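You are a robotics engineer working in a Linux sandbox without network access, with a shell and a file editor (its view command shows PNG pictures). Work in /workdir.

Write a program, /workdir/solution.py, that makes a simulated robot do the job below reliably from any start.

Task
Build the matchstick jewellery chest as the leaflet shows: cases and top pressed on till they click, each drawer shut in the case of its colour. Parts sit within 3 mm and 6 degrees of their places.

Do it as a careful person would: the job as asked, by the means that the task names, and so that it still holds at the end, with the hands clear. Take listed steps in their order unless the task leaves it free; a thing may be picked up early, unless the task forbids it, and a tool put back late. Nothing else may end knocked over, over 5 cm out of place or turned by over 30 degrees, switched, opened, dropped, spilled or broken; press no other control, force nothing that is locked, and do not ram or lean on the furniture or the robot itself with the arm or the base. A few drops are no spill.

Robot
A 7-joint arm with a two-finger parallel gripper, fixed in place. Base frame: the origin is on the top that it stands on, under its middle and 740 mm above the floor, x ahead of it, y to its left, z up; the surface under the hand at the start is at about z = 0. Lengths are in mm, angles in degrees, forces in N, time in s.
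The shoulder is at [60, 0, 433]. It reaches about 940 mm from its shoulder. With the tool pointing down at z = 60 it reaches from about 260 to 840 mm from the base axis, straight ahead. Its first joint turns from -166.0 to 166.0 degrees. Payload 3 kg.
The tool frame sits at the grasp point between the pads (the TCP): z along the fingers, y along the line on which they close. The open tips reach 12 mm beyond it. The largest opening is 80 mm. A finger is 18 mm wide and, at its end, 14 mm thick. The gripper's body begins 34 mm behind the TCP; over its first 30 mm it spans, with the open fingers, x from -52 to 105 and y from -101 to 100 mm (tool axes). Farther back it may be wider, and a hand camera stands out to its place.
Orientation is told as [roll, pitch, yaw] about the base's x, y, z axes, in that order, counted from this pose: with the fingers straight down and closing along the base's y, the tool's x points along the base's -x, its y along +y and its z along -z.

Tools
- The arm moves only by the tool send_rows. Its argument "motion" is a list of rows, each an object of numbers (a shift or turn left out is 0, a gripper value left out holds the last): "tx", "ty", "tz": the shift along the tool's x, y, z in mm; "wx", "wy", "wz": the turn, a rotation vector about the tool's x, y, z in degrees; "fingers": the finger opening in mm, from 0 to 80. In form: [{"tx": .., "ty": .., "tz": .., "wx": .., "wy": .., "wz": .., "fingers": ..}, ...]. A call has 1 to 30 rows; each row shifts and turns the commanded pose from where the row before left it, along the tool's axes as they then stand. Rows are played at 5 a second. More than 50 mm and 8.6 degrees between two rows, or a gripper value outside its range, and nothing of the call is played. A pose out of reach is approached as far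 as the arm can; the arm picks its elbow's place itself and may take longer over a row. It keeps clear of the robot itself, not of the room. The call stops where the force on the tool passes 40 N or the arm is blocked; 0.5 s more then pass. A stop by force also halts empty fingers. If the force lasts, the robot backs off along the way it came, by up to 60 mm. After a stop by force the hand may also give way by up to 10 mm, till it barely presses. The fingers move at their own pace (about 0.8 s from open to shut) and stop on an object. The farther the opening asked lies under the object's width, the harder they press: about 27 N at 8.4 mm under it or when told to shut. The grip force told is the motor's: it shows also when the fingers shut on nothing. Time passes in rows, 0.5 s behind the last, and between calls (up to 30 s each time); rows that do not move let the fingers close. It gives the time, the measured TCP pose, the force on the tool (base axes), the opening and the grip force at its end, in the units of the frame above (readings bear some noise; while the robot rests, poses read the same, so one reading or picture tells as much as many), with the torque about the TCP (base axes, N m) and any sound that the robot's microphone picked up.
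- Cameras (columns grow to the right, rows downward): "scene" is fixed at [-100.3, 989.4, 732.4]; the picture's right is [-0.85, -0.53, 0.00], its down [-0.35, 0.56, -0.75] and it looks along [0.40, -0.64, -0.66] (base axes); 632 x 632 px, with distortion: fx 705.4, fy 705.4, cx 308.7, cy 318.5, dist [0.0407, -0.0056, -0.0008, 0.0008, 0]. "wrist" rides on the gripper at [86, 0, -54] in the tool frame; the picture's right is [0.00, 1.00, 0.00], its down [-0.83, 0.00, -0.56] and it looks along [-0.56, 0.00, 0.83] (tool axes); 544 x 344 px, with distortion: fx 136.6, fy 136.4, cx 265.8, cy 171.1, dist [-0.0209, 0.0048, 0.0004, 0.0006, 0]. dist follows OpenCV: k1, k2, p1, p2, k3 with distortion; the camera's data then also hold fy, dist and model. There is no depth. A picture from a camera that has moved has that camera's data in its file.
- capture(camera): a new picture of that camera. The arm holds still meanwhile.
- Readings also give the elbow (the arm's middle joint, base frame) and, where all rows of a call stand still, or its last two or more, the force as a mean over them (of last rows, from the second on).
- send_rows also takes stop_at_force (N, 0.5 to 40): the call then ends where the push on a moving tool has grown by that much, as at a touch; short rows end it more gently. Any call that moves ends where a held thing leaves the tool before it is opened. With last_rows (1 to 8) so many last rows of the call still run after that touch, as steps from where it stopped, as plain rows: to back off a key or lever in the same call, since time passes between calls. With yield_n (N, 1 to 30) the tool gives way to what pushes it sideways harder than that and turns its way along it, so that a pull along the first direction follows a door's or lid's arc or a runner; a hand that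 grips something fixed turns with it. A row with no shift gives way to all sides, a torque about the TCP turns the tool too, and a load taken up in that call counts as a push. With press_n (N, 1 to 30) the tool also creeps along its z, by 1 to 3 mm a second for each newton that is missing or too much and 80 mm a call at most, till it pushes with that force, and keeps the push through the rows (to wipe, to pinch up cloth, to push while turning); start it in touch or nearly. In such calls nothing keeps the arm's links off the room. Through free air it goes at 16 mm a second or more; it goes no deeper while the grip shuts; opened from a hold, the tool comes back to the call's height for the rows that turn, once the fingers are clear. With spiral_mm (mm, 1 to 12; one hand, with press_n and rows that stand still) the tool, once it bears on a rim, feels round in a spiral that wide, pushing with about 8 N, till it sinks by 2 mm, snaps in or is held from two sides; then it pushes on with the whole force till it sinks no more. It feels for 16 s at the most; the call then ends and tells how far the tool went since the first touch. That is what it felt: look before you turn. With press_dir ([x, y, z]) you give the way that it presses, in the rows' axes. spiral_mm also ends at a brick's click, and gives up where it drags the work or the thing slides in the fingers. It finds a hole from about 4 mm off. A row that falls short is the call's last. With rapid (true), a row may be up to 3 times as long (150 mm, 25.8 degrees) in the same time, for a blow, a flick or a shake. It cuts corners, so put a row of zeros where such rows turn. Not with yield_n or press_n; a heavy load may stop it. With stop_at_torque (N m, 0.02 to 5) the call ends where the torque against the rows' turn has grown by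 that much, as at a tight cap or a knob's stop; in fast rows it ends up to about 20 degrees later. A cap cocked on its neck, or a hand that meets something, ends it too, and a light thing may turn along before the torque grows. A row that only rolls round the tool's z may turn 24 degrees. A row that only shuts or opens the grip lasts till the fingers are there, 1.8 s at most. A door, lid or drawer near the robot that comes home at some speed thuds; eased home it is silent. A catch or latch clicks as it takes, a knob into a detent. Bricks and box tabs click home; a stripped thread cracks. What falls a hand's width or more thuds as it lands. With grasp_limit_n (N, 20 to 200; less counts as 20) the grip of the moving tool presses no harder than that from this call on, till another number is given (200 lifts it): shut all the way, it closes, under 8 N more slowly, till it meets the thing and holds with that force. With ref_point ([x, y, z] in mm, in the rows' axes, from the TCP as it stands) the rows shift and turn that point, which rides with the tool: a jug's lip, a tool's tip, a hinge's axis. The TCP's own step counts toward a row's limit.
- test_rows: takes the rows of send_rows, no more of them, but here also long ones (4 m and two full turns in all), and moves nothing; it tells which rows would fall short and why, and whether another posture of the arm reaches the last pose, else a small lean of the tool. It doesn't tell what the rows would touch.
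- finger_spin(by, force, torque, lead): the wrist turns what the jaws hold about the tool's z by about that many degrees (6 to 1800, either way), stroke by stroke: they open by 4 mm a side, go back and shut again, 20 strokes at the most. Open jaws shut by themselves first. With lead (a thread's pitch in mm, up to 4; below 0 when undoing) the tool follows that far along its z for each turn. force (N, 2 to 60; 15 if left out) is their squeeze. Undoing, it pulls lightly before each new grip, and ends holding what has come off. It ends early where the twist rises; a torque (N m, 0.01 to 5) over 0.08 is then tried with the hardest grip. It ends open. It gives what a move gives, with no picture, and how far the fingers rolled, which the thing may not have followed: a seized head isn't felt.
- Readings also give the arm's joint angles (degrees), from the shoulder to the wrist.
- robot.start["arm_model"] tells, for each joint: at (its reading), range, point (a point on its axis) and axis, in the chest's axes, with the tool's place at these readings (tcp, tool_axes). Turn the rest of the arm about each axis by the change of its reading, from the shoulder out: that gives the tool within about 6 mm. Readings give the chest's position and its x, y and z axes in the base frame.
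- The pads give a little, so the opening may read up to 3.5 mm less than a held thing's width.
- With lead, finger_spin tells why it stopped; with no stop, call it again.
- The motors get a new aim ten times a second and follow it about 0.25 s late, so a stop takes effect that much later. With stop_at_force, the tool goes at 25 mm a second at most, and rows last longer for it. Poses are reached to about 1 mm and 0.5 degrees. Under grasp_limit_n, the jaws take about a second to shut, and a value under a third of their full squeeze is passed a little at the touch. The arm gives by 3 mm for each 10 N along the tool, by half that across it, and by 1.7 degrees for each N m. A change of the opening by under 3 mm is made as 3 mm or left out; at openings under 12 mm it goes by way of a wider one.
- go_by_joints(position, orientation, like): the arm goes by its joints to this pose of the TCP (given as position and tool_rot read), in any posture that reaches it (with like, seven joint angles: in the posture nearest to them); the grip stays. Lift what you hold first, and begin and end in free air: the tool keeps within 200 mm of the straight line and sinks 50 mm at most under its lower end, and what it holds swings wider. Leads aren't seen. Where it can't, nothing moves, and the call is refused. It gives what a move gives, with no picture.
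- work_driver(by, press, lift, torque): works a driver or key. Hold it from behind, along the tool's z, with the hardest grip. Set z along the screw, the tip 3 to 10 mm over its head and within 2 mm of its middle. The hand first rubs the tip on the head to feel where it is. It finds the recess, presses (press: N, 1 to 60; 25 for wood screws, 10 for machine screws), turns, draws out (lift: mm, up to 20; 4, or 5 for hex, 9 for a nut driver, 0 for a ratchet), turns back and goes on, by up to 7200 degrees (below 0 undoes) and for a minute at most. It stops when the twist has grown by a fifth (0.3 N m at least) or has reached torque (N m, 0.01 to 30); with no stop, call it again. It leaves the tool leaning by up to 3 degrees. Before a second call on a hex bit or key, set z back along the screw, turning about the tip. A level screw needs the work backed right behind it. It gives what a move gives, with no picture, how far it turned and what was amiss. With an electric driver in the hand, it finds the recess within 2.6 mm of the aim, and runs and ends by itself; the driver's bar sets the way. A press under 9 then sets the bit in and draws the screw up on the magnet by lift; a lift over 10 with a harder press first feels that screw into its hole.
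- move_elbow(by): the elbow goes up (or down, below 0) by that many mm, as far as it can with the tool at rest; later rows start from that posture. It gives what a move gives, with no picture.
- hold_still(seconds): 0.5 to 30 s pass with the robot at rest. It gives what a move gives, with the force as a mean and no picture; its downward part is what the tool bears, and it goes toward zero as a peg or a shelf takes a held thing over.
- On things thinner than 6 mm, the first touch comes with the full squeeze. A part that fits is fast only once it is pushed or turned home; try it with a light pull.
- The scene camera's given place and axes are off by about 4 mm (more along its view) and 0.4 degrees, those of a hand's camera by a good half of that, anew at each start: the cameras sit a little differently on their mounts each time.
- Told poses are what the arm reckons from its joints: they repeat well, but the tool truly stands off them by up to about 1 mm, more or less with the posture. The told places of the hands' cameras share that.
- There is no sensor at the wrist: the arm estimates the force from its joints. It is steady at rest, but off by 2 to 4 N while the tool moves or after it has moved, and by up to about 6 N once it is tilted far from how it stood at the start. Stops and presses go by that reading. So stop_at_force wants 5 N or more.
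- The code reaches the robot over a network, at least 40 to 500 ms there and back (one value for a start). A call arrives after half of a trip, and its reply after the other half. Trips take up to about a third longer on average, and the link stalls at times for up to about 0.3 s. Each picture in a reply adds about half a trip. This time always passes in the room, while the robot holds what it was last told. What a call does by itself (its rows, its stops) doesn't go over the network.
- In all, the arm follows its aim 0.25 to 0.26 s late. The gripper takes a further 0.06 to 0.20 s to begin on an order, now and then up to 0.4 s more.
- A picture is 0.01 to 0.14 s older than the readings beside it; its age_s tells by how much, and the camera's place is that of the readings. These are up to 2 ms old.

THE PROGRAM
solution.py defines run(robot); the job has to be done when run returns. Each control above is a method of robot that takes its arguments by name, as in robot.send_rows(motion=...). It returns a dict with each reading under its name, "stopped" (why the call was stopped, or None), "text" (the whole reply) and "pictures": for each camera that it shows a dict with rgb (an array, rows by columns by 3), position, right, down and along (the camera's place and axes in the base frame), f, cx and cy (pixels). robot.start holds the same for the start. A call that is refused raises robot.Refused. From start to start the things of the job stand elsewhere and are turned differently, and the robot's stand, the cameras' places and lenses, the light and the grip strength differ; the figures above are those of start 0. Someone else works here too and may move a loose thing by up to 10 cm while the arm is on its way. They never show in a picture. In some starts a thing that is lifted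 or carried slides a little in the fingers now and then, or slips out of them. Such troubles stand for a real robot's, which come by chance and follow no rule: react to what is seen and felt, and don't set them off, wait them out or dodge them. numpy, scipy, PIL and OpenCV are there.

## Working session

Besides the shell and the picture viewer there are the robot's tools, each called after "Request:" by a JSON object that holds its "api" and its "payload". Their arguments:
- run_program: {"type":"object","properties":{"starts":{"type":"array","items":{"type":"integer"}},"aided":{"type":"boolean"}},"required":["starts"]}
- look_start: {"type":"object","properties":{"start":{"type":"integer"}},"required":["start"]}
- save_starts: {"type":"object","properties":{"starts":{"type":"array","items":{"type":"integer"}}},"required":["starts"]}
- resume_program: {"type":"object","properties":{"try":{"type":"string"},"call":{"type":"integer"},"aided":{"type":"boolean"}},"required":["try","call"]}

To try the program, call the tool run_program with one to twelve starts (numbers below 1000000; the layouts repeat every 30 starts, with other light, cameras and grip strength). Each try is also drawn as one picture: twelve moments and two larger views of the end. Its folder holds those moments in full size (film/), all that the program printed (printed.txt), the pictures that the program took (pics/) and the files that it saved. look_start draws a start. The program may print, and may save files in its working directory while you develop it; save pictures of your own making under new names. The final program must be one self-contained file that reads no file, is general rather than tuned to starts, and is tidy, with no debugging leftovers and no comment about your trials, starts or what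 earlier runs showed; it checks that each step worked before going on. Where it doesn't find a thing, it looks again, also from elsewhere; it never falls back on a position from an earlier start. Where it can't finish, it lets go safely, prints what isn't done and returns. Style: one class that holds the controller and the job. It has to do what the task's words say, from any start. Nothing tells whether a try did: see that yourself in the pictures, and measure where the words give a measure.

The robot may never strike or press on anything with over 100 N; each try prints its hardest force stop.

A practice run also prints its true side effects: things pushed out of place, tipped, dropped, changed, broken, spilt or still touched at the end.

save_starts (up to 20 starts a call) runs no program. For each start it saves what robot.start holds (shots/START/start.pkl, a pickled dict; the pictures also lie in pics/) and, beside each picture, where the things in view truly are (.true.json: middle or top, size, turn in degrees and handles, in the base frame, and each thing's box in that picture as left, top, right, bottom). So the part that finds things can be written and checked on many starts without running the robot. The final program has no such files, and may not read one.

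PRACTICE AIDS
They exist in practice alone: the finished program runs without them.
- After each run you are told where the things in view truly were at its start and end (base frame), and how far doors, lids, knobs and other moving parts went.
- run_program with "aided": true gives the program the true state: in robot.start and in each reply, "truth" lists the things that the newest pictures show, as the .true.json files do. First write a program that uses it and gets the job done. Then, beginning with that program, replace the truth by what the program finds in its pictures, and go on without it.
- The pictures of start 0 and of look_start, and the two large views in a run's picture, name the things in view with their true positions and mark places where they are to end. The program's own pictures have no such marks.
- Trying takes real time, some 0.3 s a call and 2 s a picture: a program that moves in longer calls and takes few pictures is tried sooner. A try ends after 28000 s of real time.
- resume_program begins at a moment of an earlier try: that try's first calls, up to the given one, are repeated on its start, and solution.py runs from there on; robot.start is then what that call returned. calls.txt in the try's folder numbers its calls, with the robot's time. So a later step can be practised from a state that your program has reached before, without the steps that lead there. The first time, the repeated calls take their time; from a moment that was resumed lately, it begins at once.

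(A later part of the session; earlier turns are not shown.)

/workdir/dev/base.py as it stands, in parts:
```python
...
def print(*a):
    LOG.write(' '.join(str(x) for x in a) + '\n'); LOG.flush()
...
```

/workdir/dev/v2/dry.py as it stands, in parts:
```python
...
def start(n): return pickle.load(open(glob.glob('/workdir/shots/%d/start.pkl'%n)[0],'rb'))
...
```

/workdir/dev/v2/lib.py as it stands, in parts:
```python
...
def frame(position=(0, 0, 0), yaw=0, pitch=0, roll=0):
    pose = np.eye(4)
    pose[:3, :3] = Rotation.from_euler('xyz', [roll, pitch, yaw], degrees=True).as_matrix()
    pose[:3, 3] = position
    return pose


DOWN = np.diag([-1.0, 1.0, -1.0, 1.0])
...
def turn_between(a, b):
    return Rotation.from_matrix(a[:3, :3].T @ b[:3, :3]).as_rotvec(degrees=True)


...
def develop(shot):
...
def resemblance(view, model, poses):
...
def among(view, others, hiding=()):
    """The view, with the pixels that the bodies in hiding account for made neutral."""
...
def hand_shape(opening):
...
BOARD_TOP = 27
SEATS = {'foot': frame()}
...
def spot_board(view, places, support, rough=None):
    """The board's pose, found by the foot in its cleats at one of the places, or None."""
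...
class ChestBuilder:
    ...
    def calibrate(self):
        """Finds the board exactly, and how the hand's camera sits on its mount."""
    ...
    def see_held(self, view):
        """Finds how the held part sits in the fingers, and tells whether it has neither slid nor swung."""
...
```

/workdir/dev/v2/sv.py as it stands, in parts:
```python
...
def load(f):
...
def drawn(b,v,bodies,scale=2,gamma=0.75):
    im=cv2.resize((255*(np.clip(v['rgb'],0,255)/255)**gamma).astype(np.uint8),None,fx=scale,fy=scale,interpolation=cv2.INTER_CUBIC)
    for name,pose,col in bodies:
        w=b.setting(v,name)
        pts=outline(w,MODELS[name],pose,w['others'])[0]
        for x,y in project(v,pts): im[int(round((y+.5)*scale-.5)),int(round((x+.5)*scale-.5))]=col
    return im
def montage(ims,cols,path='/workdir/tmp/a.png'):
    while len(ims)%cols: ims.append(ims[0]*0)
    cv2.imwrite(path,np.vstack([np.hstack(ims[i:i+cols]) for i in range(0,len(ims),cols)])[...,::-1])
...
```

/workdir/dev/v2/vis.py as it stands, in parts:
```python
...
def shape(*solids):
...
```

```bash
cd /workdir/runs; ls 040_start1028 040_start1028/film | head -40; ls 040_start1028/pics | wc -l; du -sh 040_*; df -h /workdir | tail -1; grep -n "" 040_start1028/calls.txt | sed -n 425,490p | cut -c1-220
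```

```text
040_start1028:
calls.txt
film
film.png
pics
printed.txt
solution.py

040_start1028/film:
00_0s.png
01_113s.png
02_285s.png
03_696s.png
04_1076s.png
05_1640s.png
06_2497s.png
07_3093s.png
08_3823s.png
09_4709s.png
10_5802s.png
11_6812s.png
1430
22M	040_start1020
562M	040_start1021
22M	040_start1022
25M	040_start1023
20M	040_start1024
24M	040_start1025
28M	040_start1026
23M	040_start1027
191M	040_start1028
22M	040_start1029
/dev/vda        252G  6.3G   75G   8% /
425:425 717.3 s send_rows
426:426 718.5 s send_rows
427:427 719.7 s send_rows
428:428 722.1 s send_rows
429:429 723.3 s send_rows
430:430 724.5 s send_rows
431:431 726.2 s send_rows
432:432 727.3 s hold_still
433:433 727.4 s capture
434:434 730.0 s test_rows
435:435 736.7 s send_rows
436:436 738.9 s send_rows
437:437 740.3 s send_rows
438:438 741.4 s hold_still
439:439 741.5 s capture
440:440 742.9 s send_rows
441:441 745.7 s send_rows
442:442 747.0 s send_rows
443:443 748.7 s send_rows
444:444 751.7 s send_rows
445:445 752.4 s test_rows
446:446 755.4 s send_rows
447:447 756.5 s hold_still
448:448 756.6 s capture
449:449 760.3 s hold_still
450:450 760.4 s capture
451:451 764.2 s send_rows
452:452 765.8 s send_rows
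453:453 767.0 s send_rows
454:454 768.1 s hold_still
455:455 768.3 s capture
456:456 771.6 s send_rows
457:457 772.5 s send_rows
458:458 773.3 s send_rows
459:459 774.1 s send_rows
460:460 774.9 s send_rows
461:461 775.7 s send_rows
462:462 776.5 s send_rows
463:463 777.3 s send_rows
464:464 778.2 s send_rows
465:465 779.0 s send_rows
466:466 780.0 s send_rows
467:467 782.0 s send_rows
468:468 783.1 s hold_still
469:469 783.2 s capture
470:470 784.6 s test_rows
471:471 788.7 s send_rows
472:472 789.8 s hold_still
473:473 789.9 s capture
474:474 792.4 s test_rows
475:475 796.0 s send_rows
476:476 797.1 s hold_still
477:477 797.3 s capture
478:478 799.8 s test_rows
479:479 802.6 s send_rows
480:480 803.7 s hold_still
481:481 803.9 s capture
482:482 806.0 s test_rows
483:483 808.7 s send_rows
484:484 809.6 s move_elbow
485:485 810.7 s hold_still
486:486 810.8 s capture
487:487 814.5 s hold_still
488:488 815.5 s send_rows
489:489 817.6 s send_rows
490:490 817.7 s test_rows
```

View /workdir/runs/040_start1028/film.png

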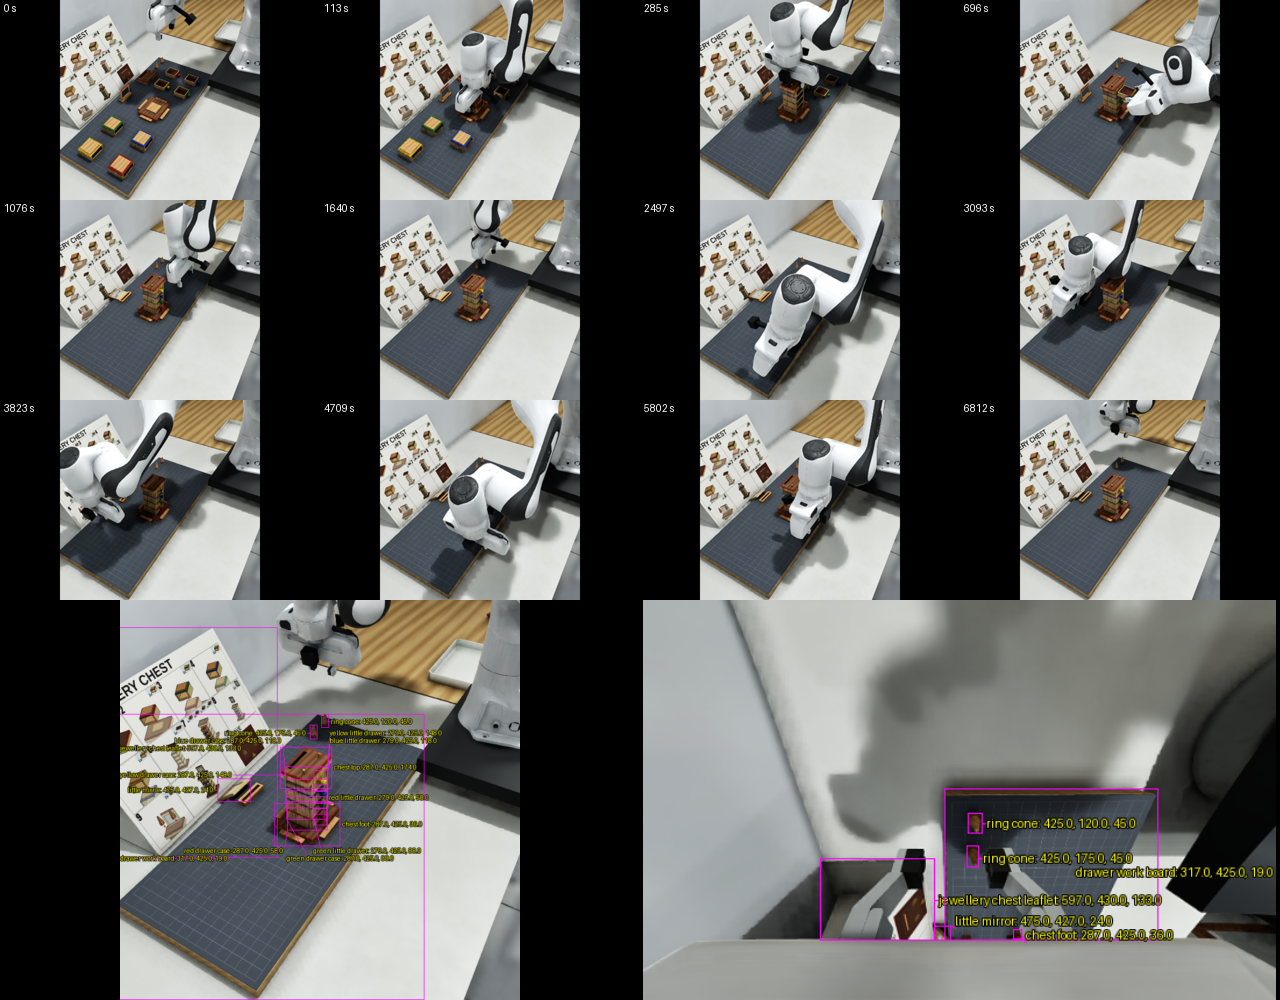

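```bash
cd /workdir/runs; ls 040_start1028/pics | sed -n 1,400p | grep png | tr '\n' ' ' | cut -c1-2500; echo; cat /workdir/dev/v2/sv.py; cat 040_start1028/pics/$(ls 040_start1028/pics | grep json | sed -n 90p)
```

```text
000_scene.png 000_wrist.png 001_scene.png 006_wrist.png 012_wrist.png 017_wrist.png 024_wrist.png 029_wrist.png 034_wrist.png 039_wrist.png 045_wrist.png 051_wrist.png 063_wrist.png 070_wrist.png 081_wrist.png 087_wrist.png 098_wrist.png 1002_wrist.png 1006_wrist.png 1010_wrist.png 1015_wrist.png 1023_wrist.png 1027_wrist.png 1031_wrist.png 1035_wrist.png 1040_wrist.png 1044_wrist.png 1048_wrist.png 1052_wrist.png 1056_wrist.png 105_wrist.png 1060_wrist.png 1064_wrist.png 1068_wrist.png 1073_wrist.png 1077_wrist.png 1082_wrist.png 1086_wrist.png 1090_wrist.png 1094_wrist.png 1098_wrist.png 1102_wrist.png 1106_wrist.png 1112_wrist.png 1117_wrist.png 1121_wrist.png 1126_wrist.png 1131_wrist.png 1135_wrist.png 1140_wrist.png 1144_wrist.png 1148_wrist.png 1152_wrist.png 1156_wrist.png 1161_wrist.png 1165_wrist.png 1169_wrist.png 116_wrist.png 1173_wrist.png 1177_wrist.png 1181_wrist.png 1186_wrist.png 1190_wrist.png 1194_wrist.png 1198_wrist.png 1203_wrist.png 1208_wrist.png 1213_wrist.png 1218_wrist.png 121_wrist.png 1222_wrist.png 1226_wrist.png 1230_wrist.png 1234_wrist.png 1238_wrist.png 1243_wrist.png 1247_wrist.png 1252_wrist.png 1257_wrist.png 1262_wrist.png 1267_wrist.png 1272_wrist.png 1277_wrist.png 1283_wrist.png 1288_wrist.png 1293_wrist.png 1298_wrist.png 1303_wrist.png 1307_wrist.png 1312_wrist.png 1317_wrist.png 1322_wrist.png 1327_wrist.png 132_wrist.png 1331_wrist.png 1337_wrist.png 1342_wrist.png 1347_wrist.png 1351_wrist.png 1357_wrist.png 1361_wrist.png 1366_wrist.png 1371_wrist.png 1376_wrist.png 1380_wrist.png 1384_wrist.png 1389_wrist.png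 138_wrist.png 1393_wrist.png 1397_wrist.png 1403_wrist.png 1408_wrist.png 1412_wrist.png 1418_wrist.png 1423_wrist.png 1428_wrist.png 1433_wrist.png 1437_wrist.png 1442_wrist.png 1446_wrist.png 1450_wrist.png 1454_wrist.png 1458_wrist.png 1462_wrist.png 1466_wrist.png 1470_wrist.png 1476_wrist.png 1480_wrist.png 1493_wrist.png 1497_wrist.png 1502_wrist.png 1506_wrist.png 150_wrist.png 1510_wrist.png 1515_wrist.png 1520_wrist.png 1524_wrist.png 1528_wrist.png 1533_wrist.png 1537_wrist.png 1541_wrist.png 1546_wrist.png 1550_wrist.png 1555_wrist.png 1559_wrist.png 1563_wrist.png 1567_wrist.png 156_wrist.png 1572_wrist.png 1576_wrist.png 1580_wrist.png 1584_wrist.png 1588_wrist.png 1592_wrist.png 1596_wrist.png 1600_wrist.png 1604_wrist.png 1609_wrist.png 1613_wrist.png 1617_wrist.png 1621_wrist.png 1625_wrist.png 1630_wrist.png 1635_wrist.png 1640_wrist.png 1645_wrist.png 1650_wrist.png 1655_wrist.png 1660

"""sv.py RUN START ks [cols scale overlay crop]: montage of snaps with the state's outlines"""
import sys,glob,pickle,cv2,numpy as np
from lib import *
def snapfiles(run,start): return sorted(glob.glob('/workdir/runs/%03d_start%s/snap_*.pkl'%(int(run),start)))
def load(f):
    s=pickle.load(open(f,'rb')); c=s['cam']; c['rgb']=cv2.imdecode(np.frombuffer(c['png'],np.uint8),1)
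    b=ChestBuilder.__new__(ChestBuilder); b.__dict__.update({k:v for k,v in s.items() if k not in('cam','truth','tag','call')}); b.random=np.random.default_rng(0)
    class R:
        def capture(self,camera): return {'pictures':{'wrist':c}}
        def hold_still(self,seconds): return None
    if norm(b.mount[:3,3])<20:
        b.mount=b.mount@inv(b.pose)@develop(c)['place']
    b.note=lambda r: r; b.__dict__.setdefault('unreached',[])
    b.robot=R(); return b,b.picture(),s
def drawn(b,v,bodies,scale=2,gamma=0.75):
    im=cv2.resize((255*(np.clip(v['rgb'],0,255)/255)**gamma).astype(np.uint8),None,fx=scale,fy=scale,interpolation=cv2.INTER_CUBIC)
    for name,pose,col in bodies:
        w=b.setting(v,name)
        pts=outline(w,MODELS[name],pose,w['others'])[0]
        for x,y in project(v,pts): im[int(round((y+.5)*scale-.5)),int(round((x+.5)*scale-.5))]=col
    return im
def montage(ims,cols,path='/workdir/tmp/a.png'):
    while len(ims)%cols: ims.append(ims[0]*0)
    cv2.imwrite(path,np.vstack([np.hstack(ims[i:i+cols]) for i in range(0,len(ims),cols)])[...,::-1])
if __name__=='__main__':
    fs=snapfiles(*sys.argv[1:3]); a=sys.argv+[None]*5; ims=[]; sc=float(a[5] or 1)
    for k in eval(sys.argv[3]):
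        b,v,s=load(fs[k]); bodies=[]
        if a[6]=='1':
            bodies=[(n,p,(0,255,255)) for n,p in b.places().items()]+([(b.held,b.pose@b.in_hand,(255,0,255))] if b.held else [])
        im=drawn(b,v,bodies,sc)
        if a[7]: x0,y0,x1,y1=(int(t*sc) for t in eval(a[7])); im=im[y0:y1,x0:x1].copy()
        cv2.putText(im,'%d %s'%(k,s['tag']),(4,14),0,.5,(255,255,0),1); ims.append(im)
    montage(ims,int(a[4] or 2))
{"position": [249.0, 649.7, 178.1], "right": [-0.0014, -1.0, -0.0002], "down": [-0.8291, 0.0011, 0.5592], "along": [-0.5592, 0.001, -0.8291], "f": 136.6, "cx": 265.8, "cy": 171.1, "fy": 136.4, "dist": [-0.0209, 0.0048, 0.0004, 0.0006, 0], "model": "radial", "age_s": 0.094}
```

```bash
cd /workdir/dev/v2; cat > pv.py <<'E'
"""pv.py RUN START from to cols scale [crop]: montage of the program's pictures between two calls"""
import sys,glob,os,cv2,numpy as np
a=sys.argv+[None]*3
fs=sorted(glob.glob('/workdir/runs/%03d_start%s/pics/*_wrist.png'%(int(a[1]),a[2])),key=lambda f:int(os.path.basename(f).split('_')[0]))
sc=float(a[6]); ims=[]
for f in fs:
    k=int(os.path.basename(f).split('_')[0])
    if int(a[3])<=k<=int(a[4]):
        im=cv2.imread(f)
        if a[7]: x0,y0,x1,y1=eval(a[7]); im=im[y0:y1,x0:x1]
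        im=cv2.resize((255*(im/255)**.75).astype(np.uint8),None,fx=sc,fy=sc,interpolation=cv2.INTER_CUBIC)
        cv2.putText(im,str(k),(4,14),0,.5,(0,255,255),1); ims.append(im)
c=int(a[5])
while len(ims)%c: ims.append(ims[0]*0)
cv2.imwrite('/workdir/tmp/a.png',np.vstack([np.hstack(ims[i:i+c]) for i in range(0,len(ims),c)]))
E
python pv.py 40 1028 439 473 3 2 "(160,60,380,290)"; grep -n "" /workdir/runs/040_start1021/calls.txt | sed -n 420,500p | awk '{printf "%s %s %s; ", $1,$2,substr($4,1,4)}' | sed 's/[0-9]*://g'
```

```text
420 701.5 send; 421 702.4 test; 422 705.2 send; 423 706.2 move; 424 707.3 hold; 425 707.5 capt; 426 710.6 hold; 427 710.8 capt; 428 714.4 send; 429 716.4 send; 430 717.6 send; 431 718.8 hold; 432 719.0 capt; 433 722.5 send; 434 723.4 send; 435 724.3 send; 436 725.1 send; 437 726.0 send; 438 726.8 send; 439 727.7 send; 440 728.6 send; 441 729.4 send; 442 730.2 send; 443 731.8 send; 444 733.9 send; 445 735.0 hold; 446 735.2 capt; 447 736.8 test; 448 740.8 send; 449 742.0 hold; 450 742.2 capt; 451 744.7 test; 452 748.4 send; 453 749.3 move; 454 750.4 hold; 455 750.6 capt; 456 753.1 test; 457 756.0 send; 458 757.1 hold; 459 757.2 capt; 460 759.0 test; 461 761.6 send; 462 762.6 move; 463 763.7 hold; 464 763.9 capt; 465 767.6 hold; 466 768.7 send; 467 770.7 send; 468 770.9 test; 469 773.1 send; 470 774.1 move; 471 775.3 hold; 472 775.4 capt; 473 778.3 test; 474 779.7 send; 475 780.7 move; 476 781.8 hold; 477 782.0 capt; 478 782.2 test; 479 784.9 send; 480 786.2 move; 481 787.4 hold; 482 787.5 capt; 483 788.1 test; 484 794.4 send; 485 795.9 move; 486 797.1 hold; 487 797.3 capt; 488 797.9 test; 489 804.4 send; 490 805.7 move; 491 806.9 hold; 492 807.0 capt; 493 820.6 test; 494 826.7 send; 495 827.8 hold; 496 828.0 capt; 497 828.6 test; 498 831.2 send;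 499 832.4 hold; 500 832.6 capt; 
```

View /workdir/tmp/a.png

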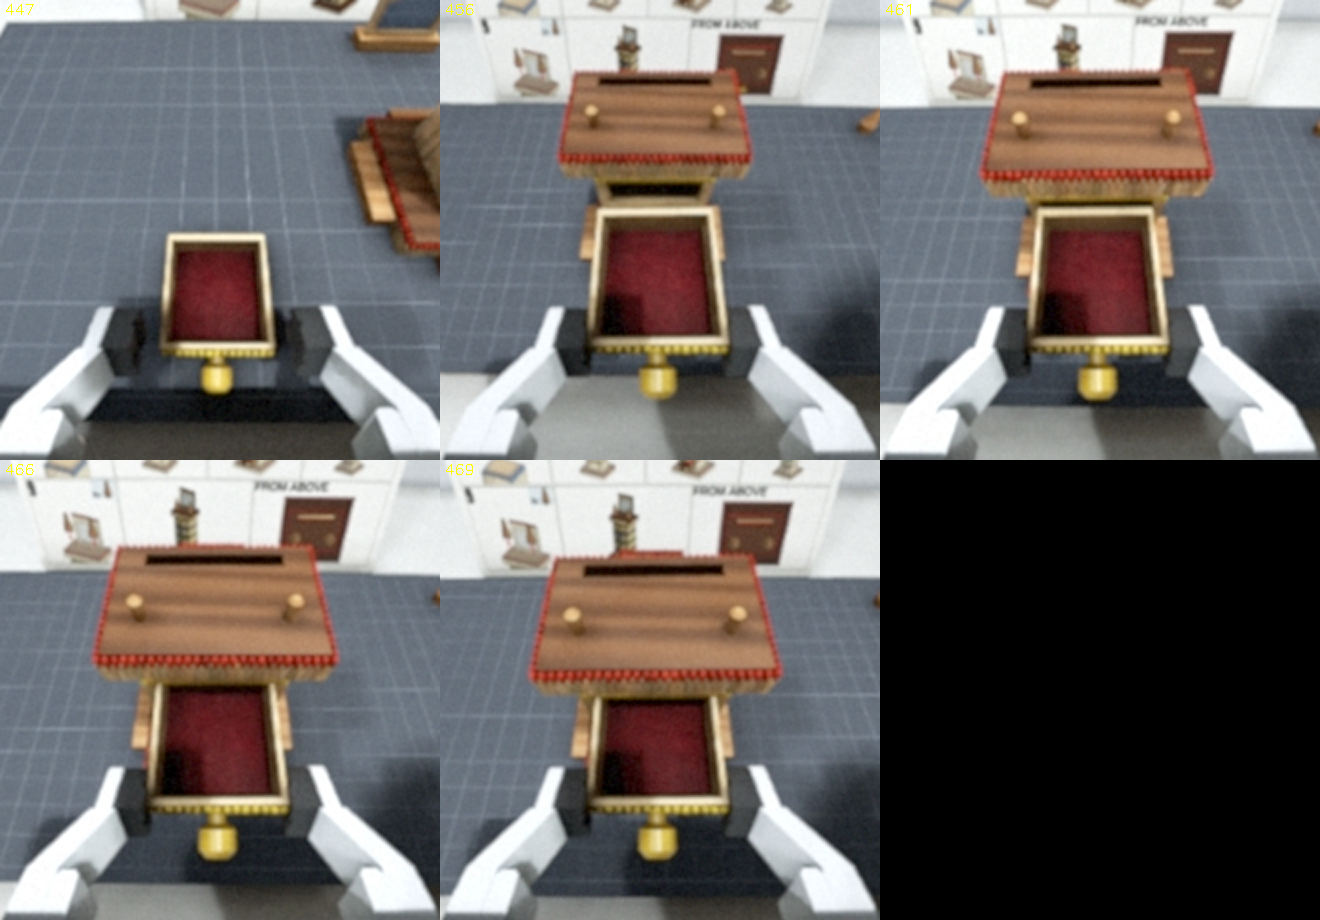

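```bash
cd /workdir/dev/v2; python pv.py 40 1028 482 528 3 2 "(160,60,380,290)"
```

```text
(no output)
```

View /workdir/tmp/a.png

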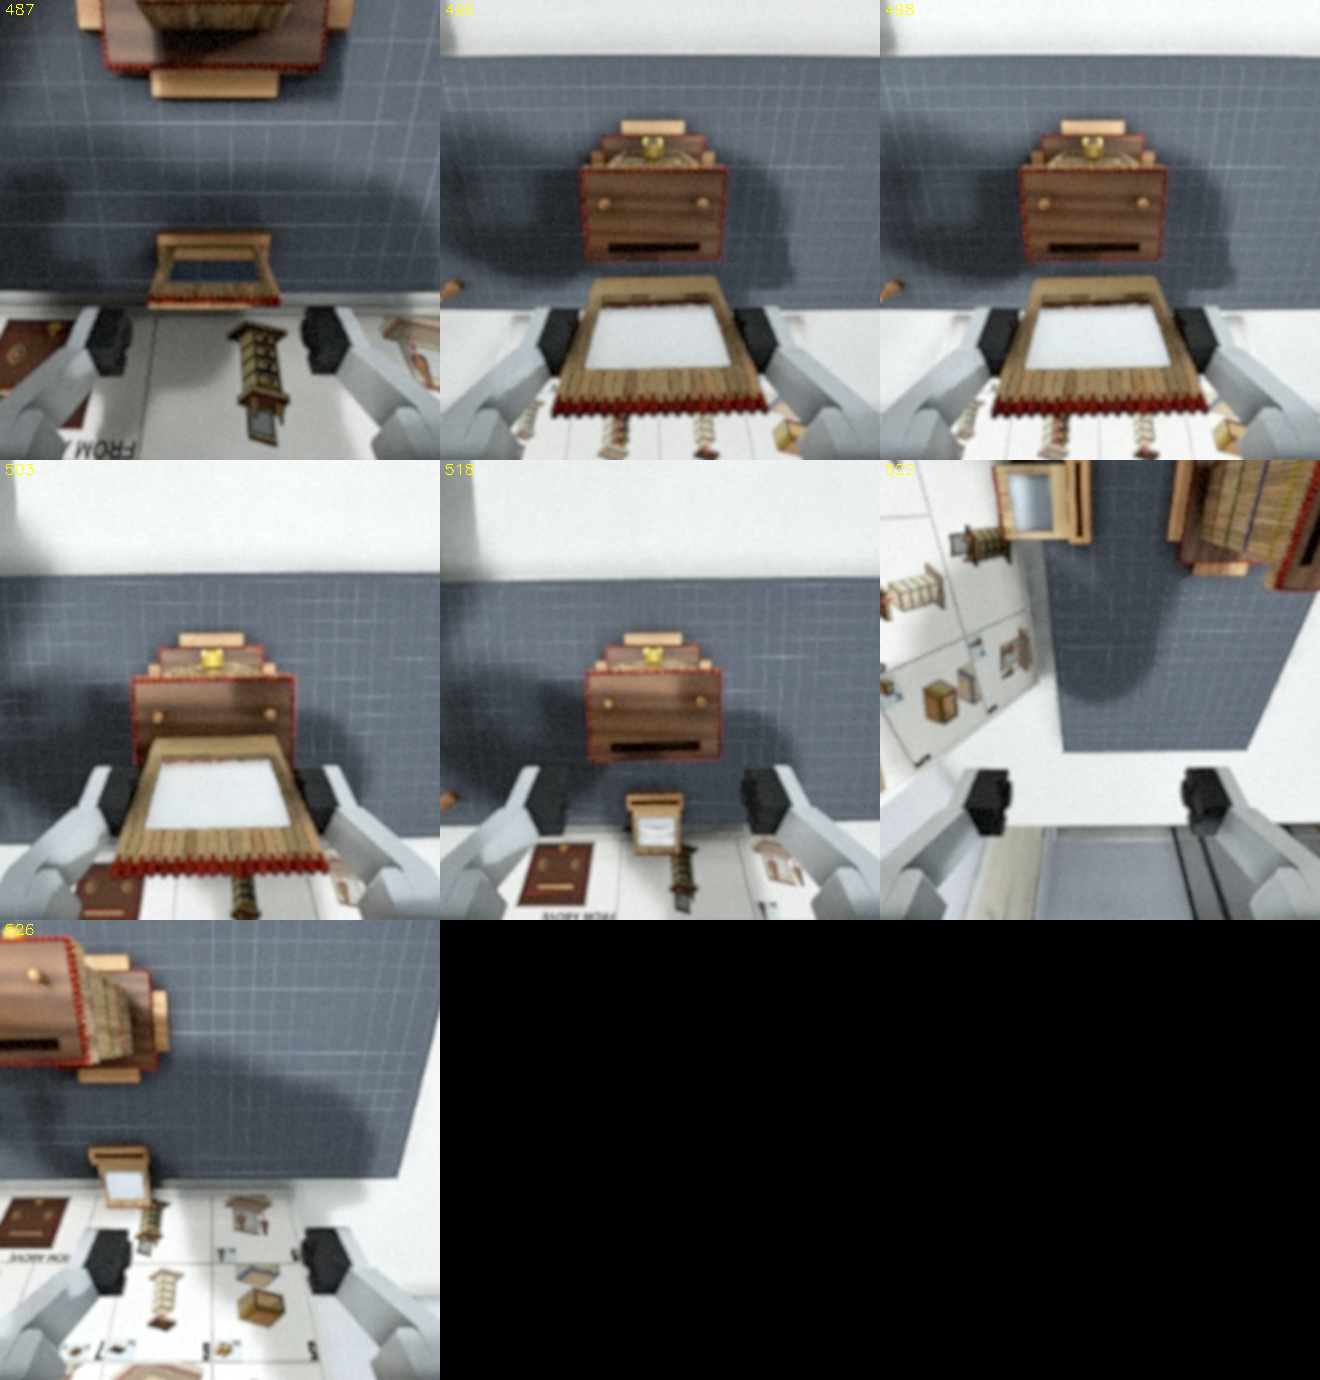

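```bash
cd /workdir/runs; for s in 1020 1021; do ls 040_start$s/pics | grep wrist.png | cut -d_ -f1 | sort -n | awk '$1>440 && $1<540' | tr '\n' ' '; echo; done; cd /workdir/dev/v2; python pv.py 40 1020 478 512 4 1.5 "(160,60,380,290)"; cp /workdir/tmp/a.png /workdir/tmp/b.png;  python pv.py 40 1021 460 497 4 1.5 "(160,60,380,290)"; python -c "
import cv2,numpy as np
cv2.imwrite('/workdir/tmp/a.png',np.vstack([cv2.imread('/workdir/tmp/b.png'),cv2.imread('/workdir/tmp/a.png')]))"
```

```text
448 459 469 475 481 484 495 501 511 515 530 536 
443 455 463 473 475 480 495 499 504 508 514 522 527 532 537 
```

View /workdir/tmp/a.png

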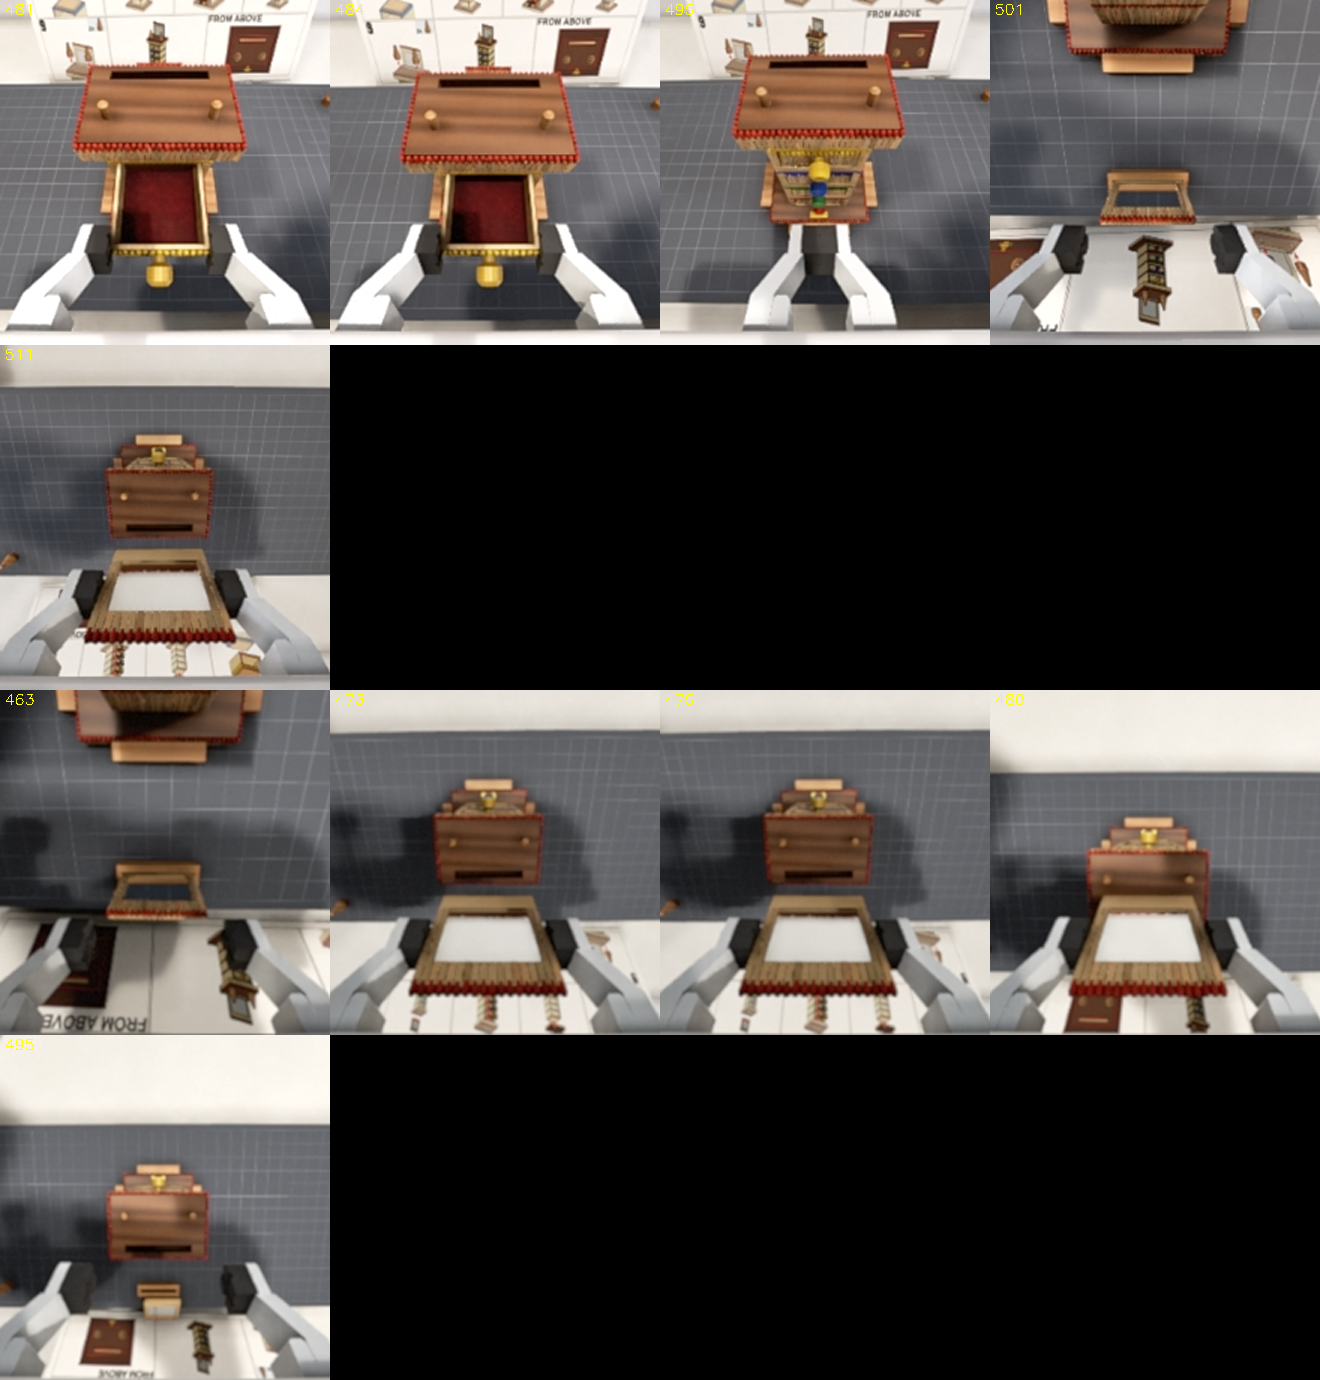

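```bash
cd /workdir/dev/v2; cat > rp.py <<'E'
"""offline replay of a clean run's pictures"""
import sys,glob,os,json,pickle,cv2,numpy as np
from lib import *
from sv import drawn,montage
np.set_printoptions(suppress=True,precision=1,linewidth=200)
ST=pickle.load(open('/workdir/shots/0/start.pkl','rb'))
def shot(run,start,k,cam='wrist'):
    f='/workdir/runs/%03d_start%s/pics/%03d_%s'%(run,start,k,cam)
    c=json.load(open(f+'.json')); c['rgb']=cv2.imread(f+'.png')[...,::-1].copy(); return c
def numbers(run,start): return sorted(int(os.path.basename(f).split('_')[0]) for f in glob.glob('/workdir/runs/%03d_start%s/pics/*_wrist.png'%(run,start)))
class Rep:
    def __init__(s,run,start):
        s.run,s.st=run,start; s.ks=numbers(run,start)
        class R: start=ST
        s.b=b=ChestBuilder(R()); s.told=b.mount.copy()
        v=among(develop(shot(run,start,1,'scene')),[])
        places = np.mgrid[-900:900:10, -900:900:10, BOARD_TOP:BOARD_TOP + 1].reshape(3, -1).T
        b.board=b.foot=spot_board(v, places[norm(places, axis=1) < 900], 0.45)
        it=iter(s.ks[1:6]); b.travel=lambda g: True; b.picture=lambda: s.view(next(it),80)
        b.calibrate()
    def view(s,k,opening):
        b=s.b; v=develop(shot(s.run,s.st,k)); b.pose=v['place']@inv(s.told); b.opening=opening
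        return {**v,'hand':b.pose,'place':b.pose@b.mount,'fingers':(hand_shape(opening),b.pose)}
def six(p): return np.r_[p[:3,3],turn_between(np.eye(4),p)]
E
cat > t30.py <<'E'
from rp import *
import lib
ims=[]
for st,k in ((1028,496),(1021,473),(1020,511)):
    r=Rep(40,st); b=r.b; b.built=list(SEATS)[:-3]; v=r.view(k,55.5)
    b.held='mirror'; b.in_hand=inv(b.pose)@b.foot@SEATS['mirror']@frame((0,0,48)); before=b.pose@b.in_hand
    print(st,six(b.foot),six(inv(b.in_hand)@DOWN))
    old=lib.search
    def spy(view,model,pose,*a,**kw):
        f=old(view,model,pose,*a,**kw); print('   ',six(inv(before)@f['pose']),round(f['score'],1),round(f['support'],2),round(resemblance(view,model,f['pose'][None])[0],2)); return f
    lib.search=spy; print(b.see_held(v),six(inv(before)@b.pose@b.in_hand)); lib.search=old
    ims.append(drawn(b,v,[('mirror',before,(0,255,255)),('mirror',b.pose@b.in_hand,(255,0,255))],3)[500:860,570:1030])
montage(ims,3)
E
export OMP_NUM_THREADS=1; time python t30.py
```

```text
1028 [287.5 424.9  26.5   0.    0.    0.2] [ 0.5 -0.2 41.2 -0.  15.2  0.1]
    [-0.5 -0.1 -0.3 -0.2 -0.1  0.2] 11.7 0.33 0.73
    [-0.4 -0.1 -1.2 -0.2  0.6  0.2] 13.0 0.35 0.72
    [-0.3 -0.1 -1.2 -0.2  0.7  0.2] 12.9 0.35 0.71
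    [  8.4  -0.1 -14.7  -0.1  -3.7   0.1] 4.5 0.23 0.37
    [-12.8  -0.1 -41.2  -0.1   9.4   0.1] 5.1 0.27 0.42
True [-0.5 -0.1 -0.3 -0.2 -0.1  0.2]
1021 [504.6 167.7  27.3   0.    0.  -44.9] [ 0.6  0.7 40.8 -0.1 15.  -0.6]
    [-0.4 -0.1 -0.2 -0.1  0.   0. ] 15.1 0.39 0.76
    [ 16.1  -0.1  -0.5   0.  -12.7  -0.1] 16.0 0.38 0.61
    [-0.   0.2 -1.1  0.   0.8 -0. ] 15.4 0.39 0.75
    [  8.7   0.  -14.7   0.   -3.5  -0.1] 7.0 0.28 0.39
    [-12.2   0.2 -41.5   0.1   9.5  -0. ] 6.7 0.31 0.46
    [ 19.2  -0.1  -4.1   0.1 -11.2  -0.2] 19.8 0.45 0.59
False [ 19.2  -0.1  -4.1   0.1 -11.2  -0.2]
1020 [287.1 423.1  27.6   0.    0.   -0.1] [ 0.8  0.1 40.3 -0.1 15.2  0.1]
    [ 0.1 -0.1 -0.2  0.  -0.2 -0.1] 17.6 0.44 0.74
    [ 0.9 -0.1 -1.3 -0.   0.3 -0. ] 19.5 0.47 0.73
True [ 0.1 -0.1 -0.2  0.  -0.2 -0.1]
real	0m23.652s
user	0m23.102s
sys	0m0.456s
```

View /workdir/tmp/a.png

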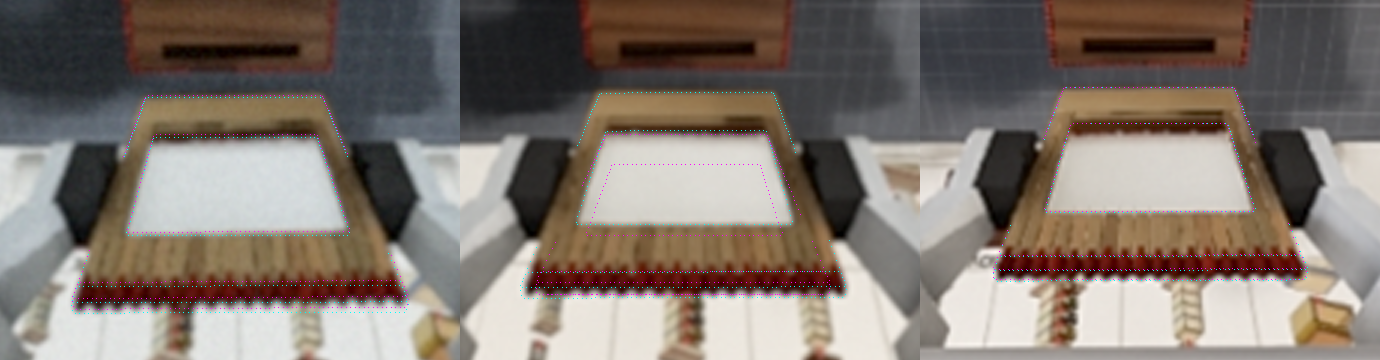

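```bash
cd /workdir/runs; awk '{if(prev=="hold_still" && $4!="capture") print pl; prev=$4; pl=$0}' 040_start1026/calls.txt; head -3 040_start1026/calls.txt; ls 040_start1026/film; python - <<'E'
import glob,os
L=[l.split() for l in open('/workdir/runs/040_start1026/calls.txt') if l[0].isdigit()]
caps=[l for l in L if l[3]=='capture']
ks=sorted(int(os.path.basename(f).split('_')[0]) for f in glob.glob('/workdir/runs/040_start1026/pics/*.png'))[2:]
print(len(caps),len(ks))
print(' '.join('%s:%s@%d'%(c[0],k,float(c[1])) for c,k in zip(caps,ks)))
E
```

```text
502 881.6 s hold_still
1 0.2 s capture
2 7.6 s test_rows
3 10.5 s send_rows
00_0s.png
01_30s.png
02_96s.png
03_137s.png
04_192s.png
05_264s.png
06_412s.png
07_573s.png
08_750s.png
09_879s.png
10_1034s.png
11_1154s.png
91 91
1:1@0 5:6@11 10:12@19 14:17@24 19:24@30 24:30@37 28:35@44 32:40@50 37:47@88 43:54@99 52:66@114 56:70@120 67:83@132 73:90@140 82:101@154 88:108@162 99:120@175 104:126@182 113:136@198 118:142@205 130:155@219 135:161@227 144:171@243 150:178@252 163:192@267 168:197@277 178:209@294 182:213@300 196:228@316 201:233@327 212:246@347 222:257@365 231:266@380 235:271@387 239:275@396 242:278@404 253:290@426 259:297@441 270:309@463 280:319@479 290:330@495 294:334@502 300:341@512 303:344@518 313:354@537 319:361@553 331:374@576 341:384@594 352:396@611 356:400@618 360:404@625 363:407@631 373:418@650 379:424@665 389:435@685 400:446@704 409:456@719 415:462@728 421:468@738 424:471@744 436:484@765 443:491@781 452:501@797 458:507@806 463:512@815 468:517@824 473:523@834 478:528@843 489:539@858 496:546@869 507:558@894 515:566@907 519:570@917 524:575@924 529:581@931 534:586@936 540:592@958 550:602@976 556:609@986 561:614@995 568:621@1007 573:626@1016 588:642@1035 594:648@1047 603:657@1066 609:663@1075 626:681@1095 632:687@1106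 641:696@1123 647:702@1132 663:719@1150
```

```bash
cd /workdir/dev/v2; sed -n 489,520p /workdir/runs/040_start1026/calls.txt | awk '{printf "%s %s %s; ", $1,$2,substr($4,1,4)}'; python pv.py 40 1026 539 592 3 0.8; python -c "
import cv2,numpy as np
a=cv2.imread('/workdir/tmp/a.png'); f=cv2.imread('/workdir/runs/040_start1026/film/09_879s.png'); print(a.shape,f.shape)
f=f[:400,:,:]; o=np.zeros((400,a.shape[1],3),np.uint8); o[:,:f.shape[1]]=f[:,:a.shape[1]]
cv2.imwrite('/workdir/tmp/a.png',np.vstack([a,o]))"
```

```text
489 858.3 capt; 490 862.4 send; 491 863.7 send; 492 865.4 send; 493 866.7 send; 494 868.0 send; 495 869.2 hold; 496 869.4 capt; 497 874.0 send; 498 875.5 send; 499 877.2 send; 500 878.7 send; 501 879.9 send; 502 881.6 hold; 503 883.5 send; 504 887.4 test; 505 892.7 send; 506 893.9 hold; 507 894.2 capt; 508 898.5 send; 509 900.0 send; 510 901.1 send; 511 903.0 send; 512 903.5 test; 513 905.8 send; 514 907.0 hold; 515 907.2 capt; 516 912.6 test; 517 916.1 send; 518 917.3 hold; 519 917.5 capt; 520 917.9 test; (825, 1305, 3) (400, 640, 3)
```

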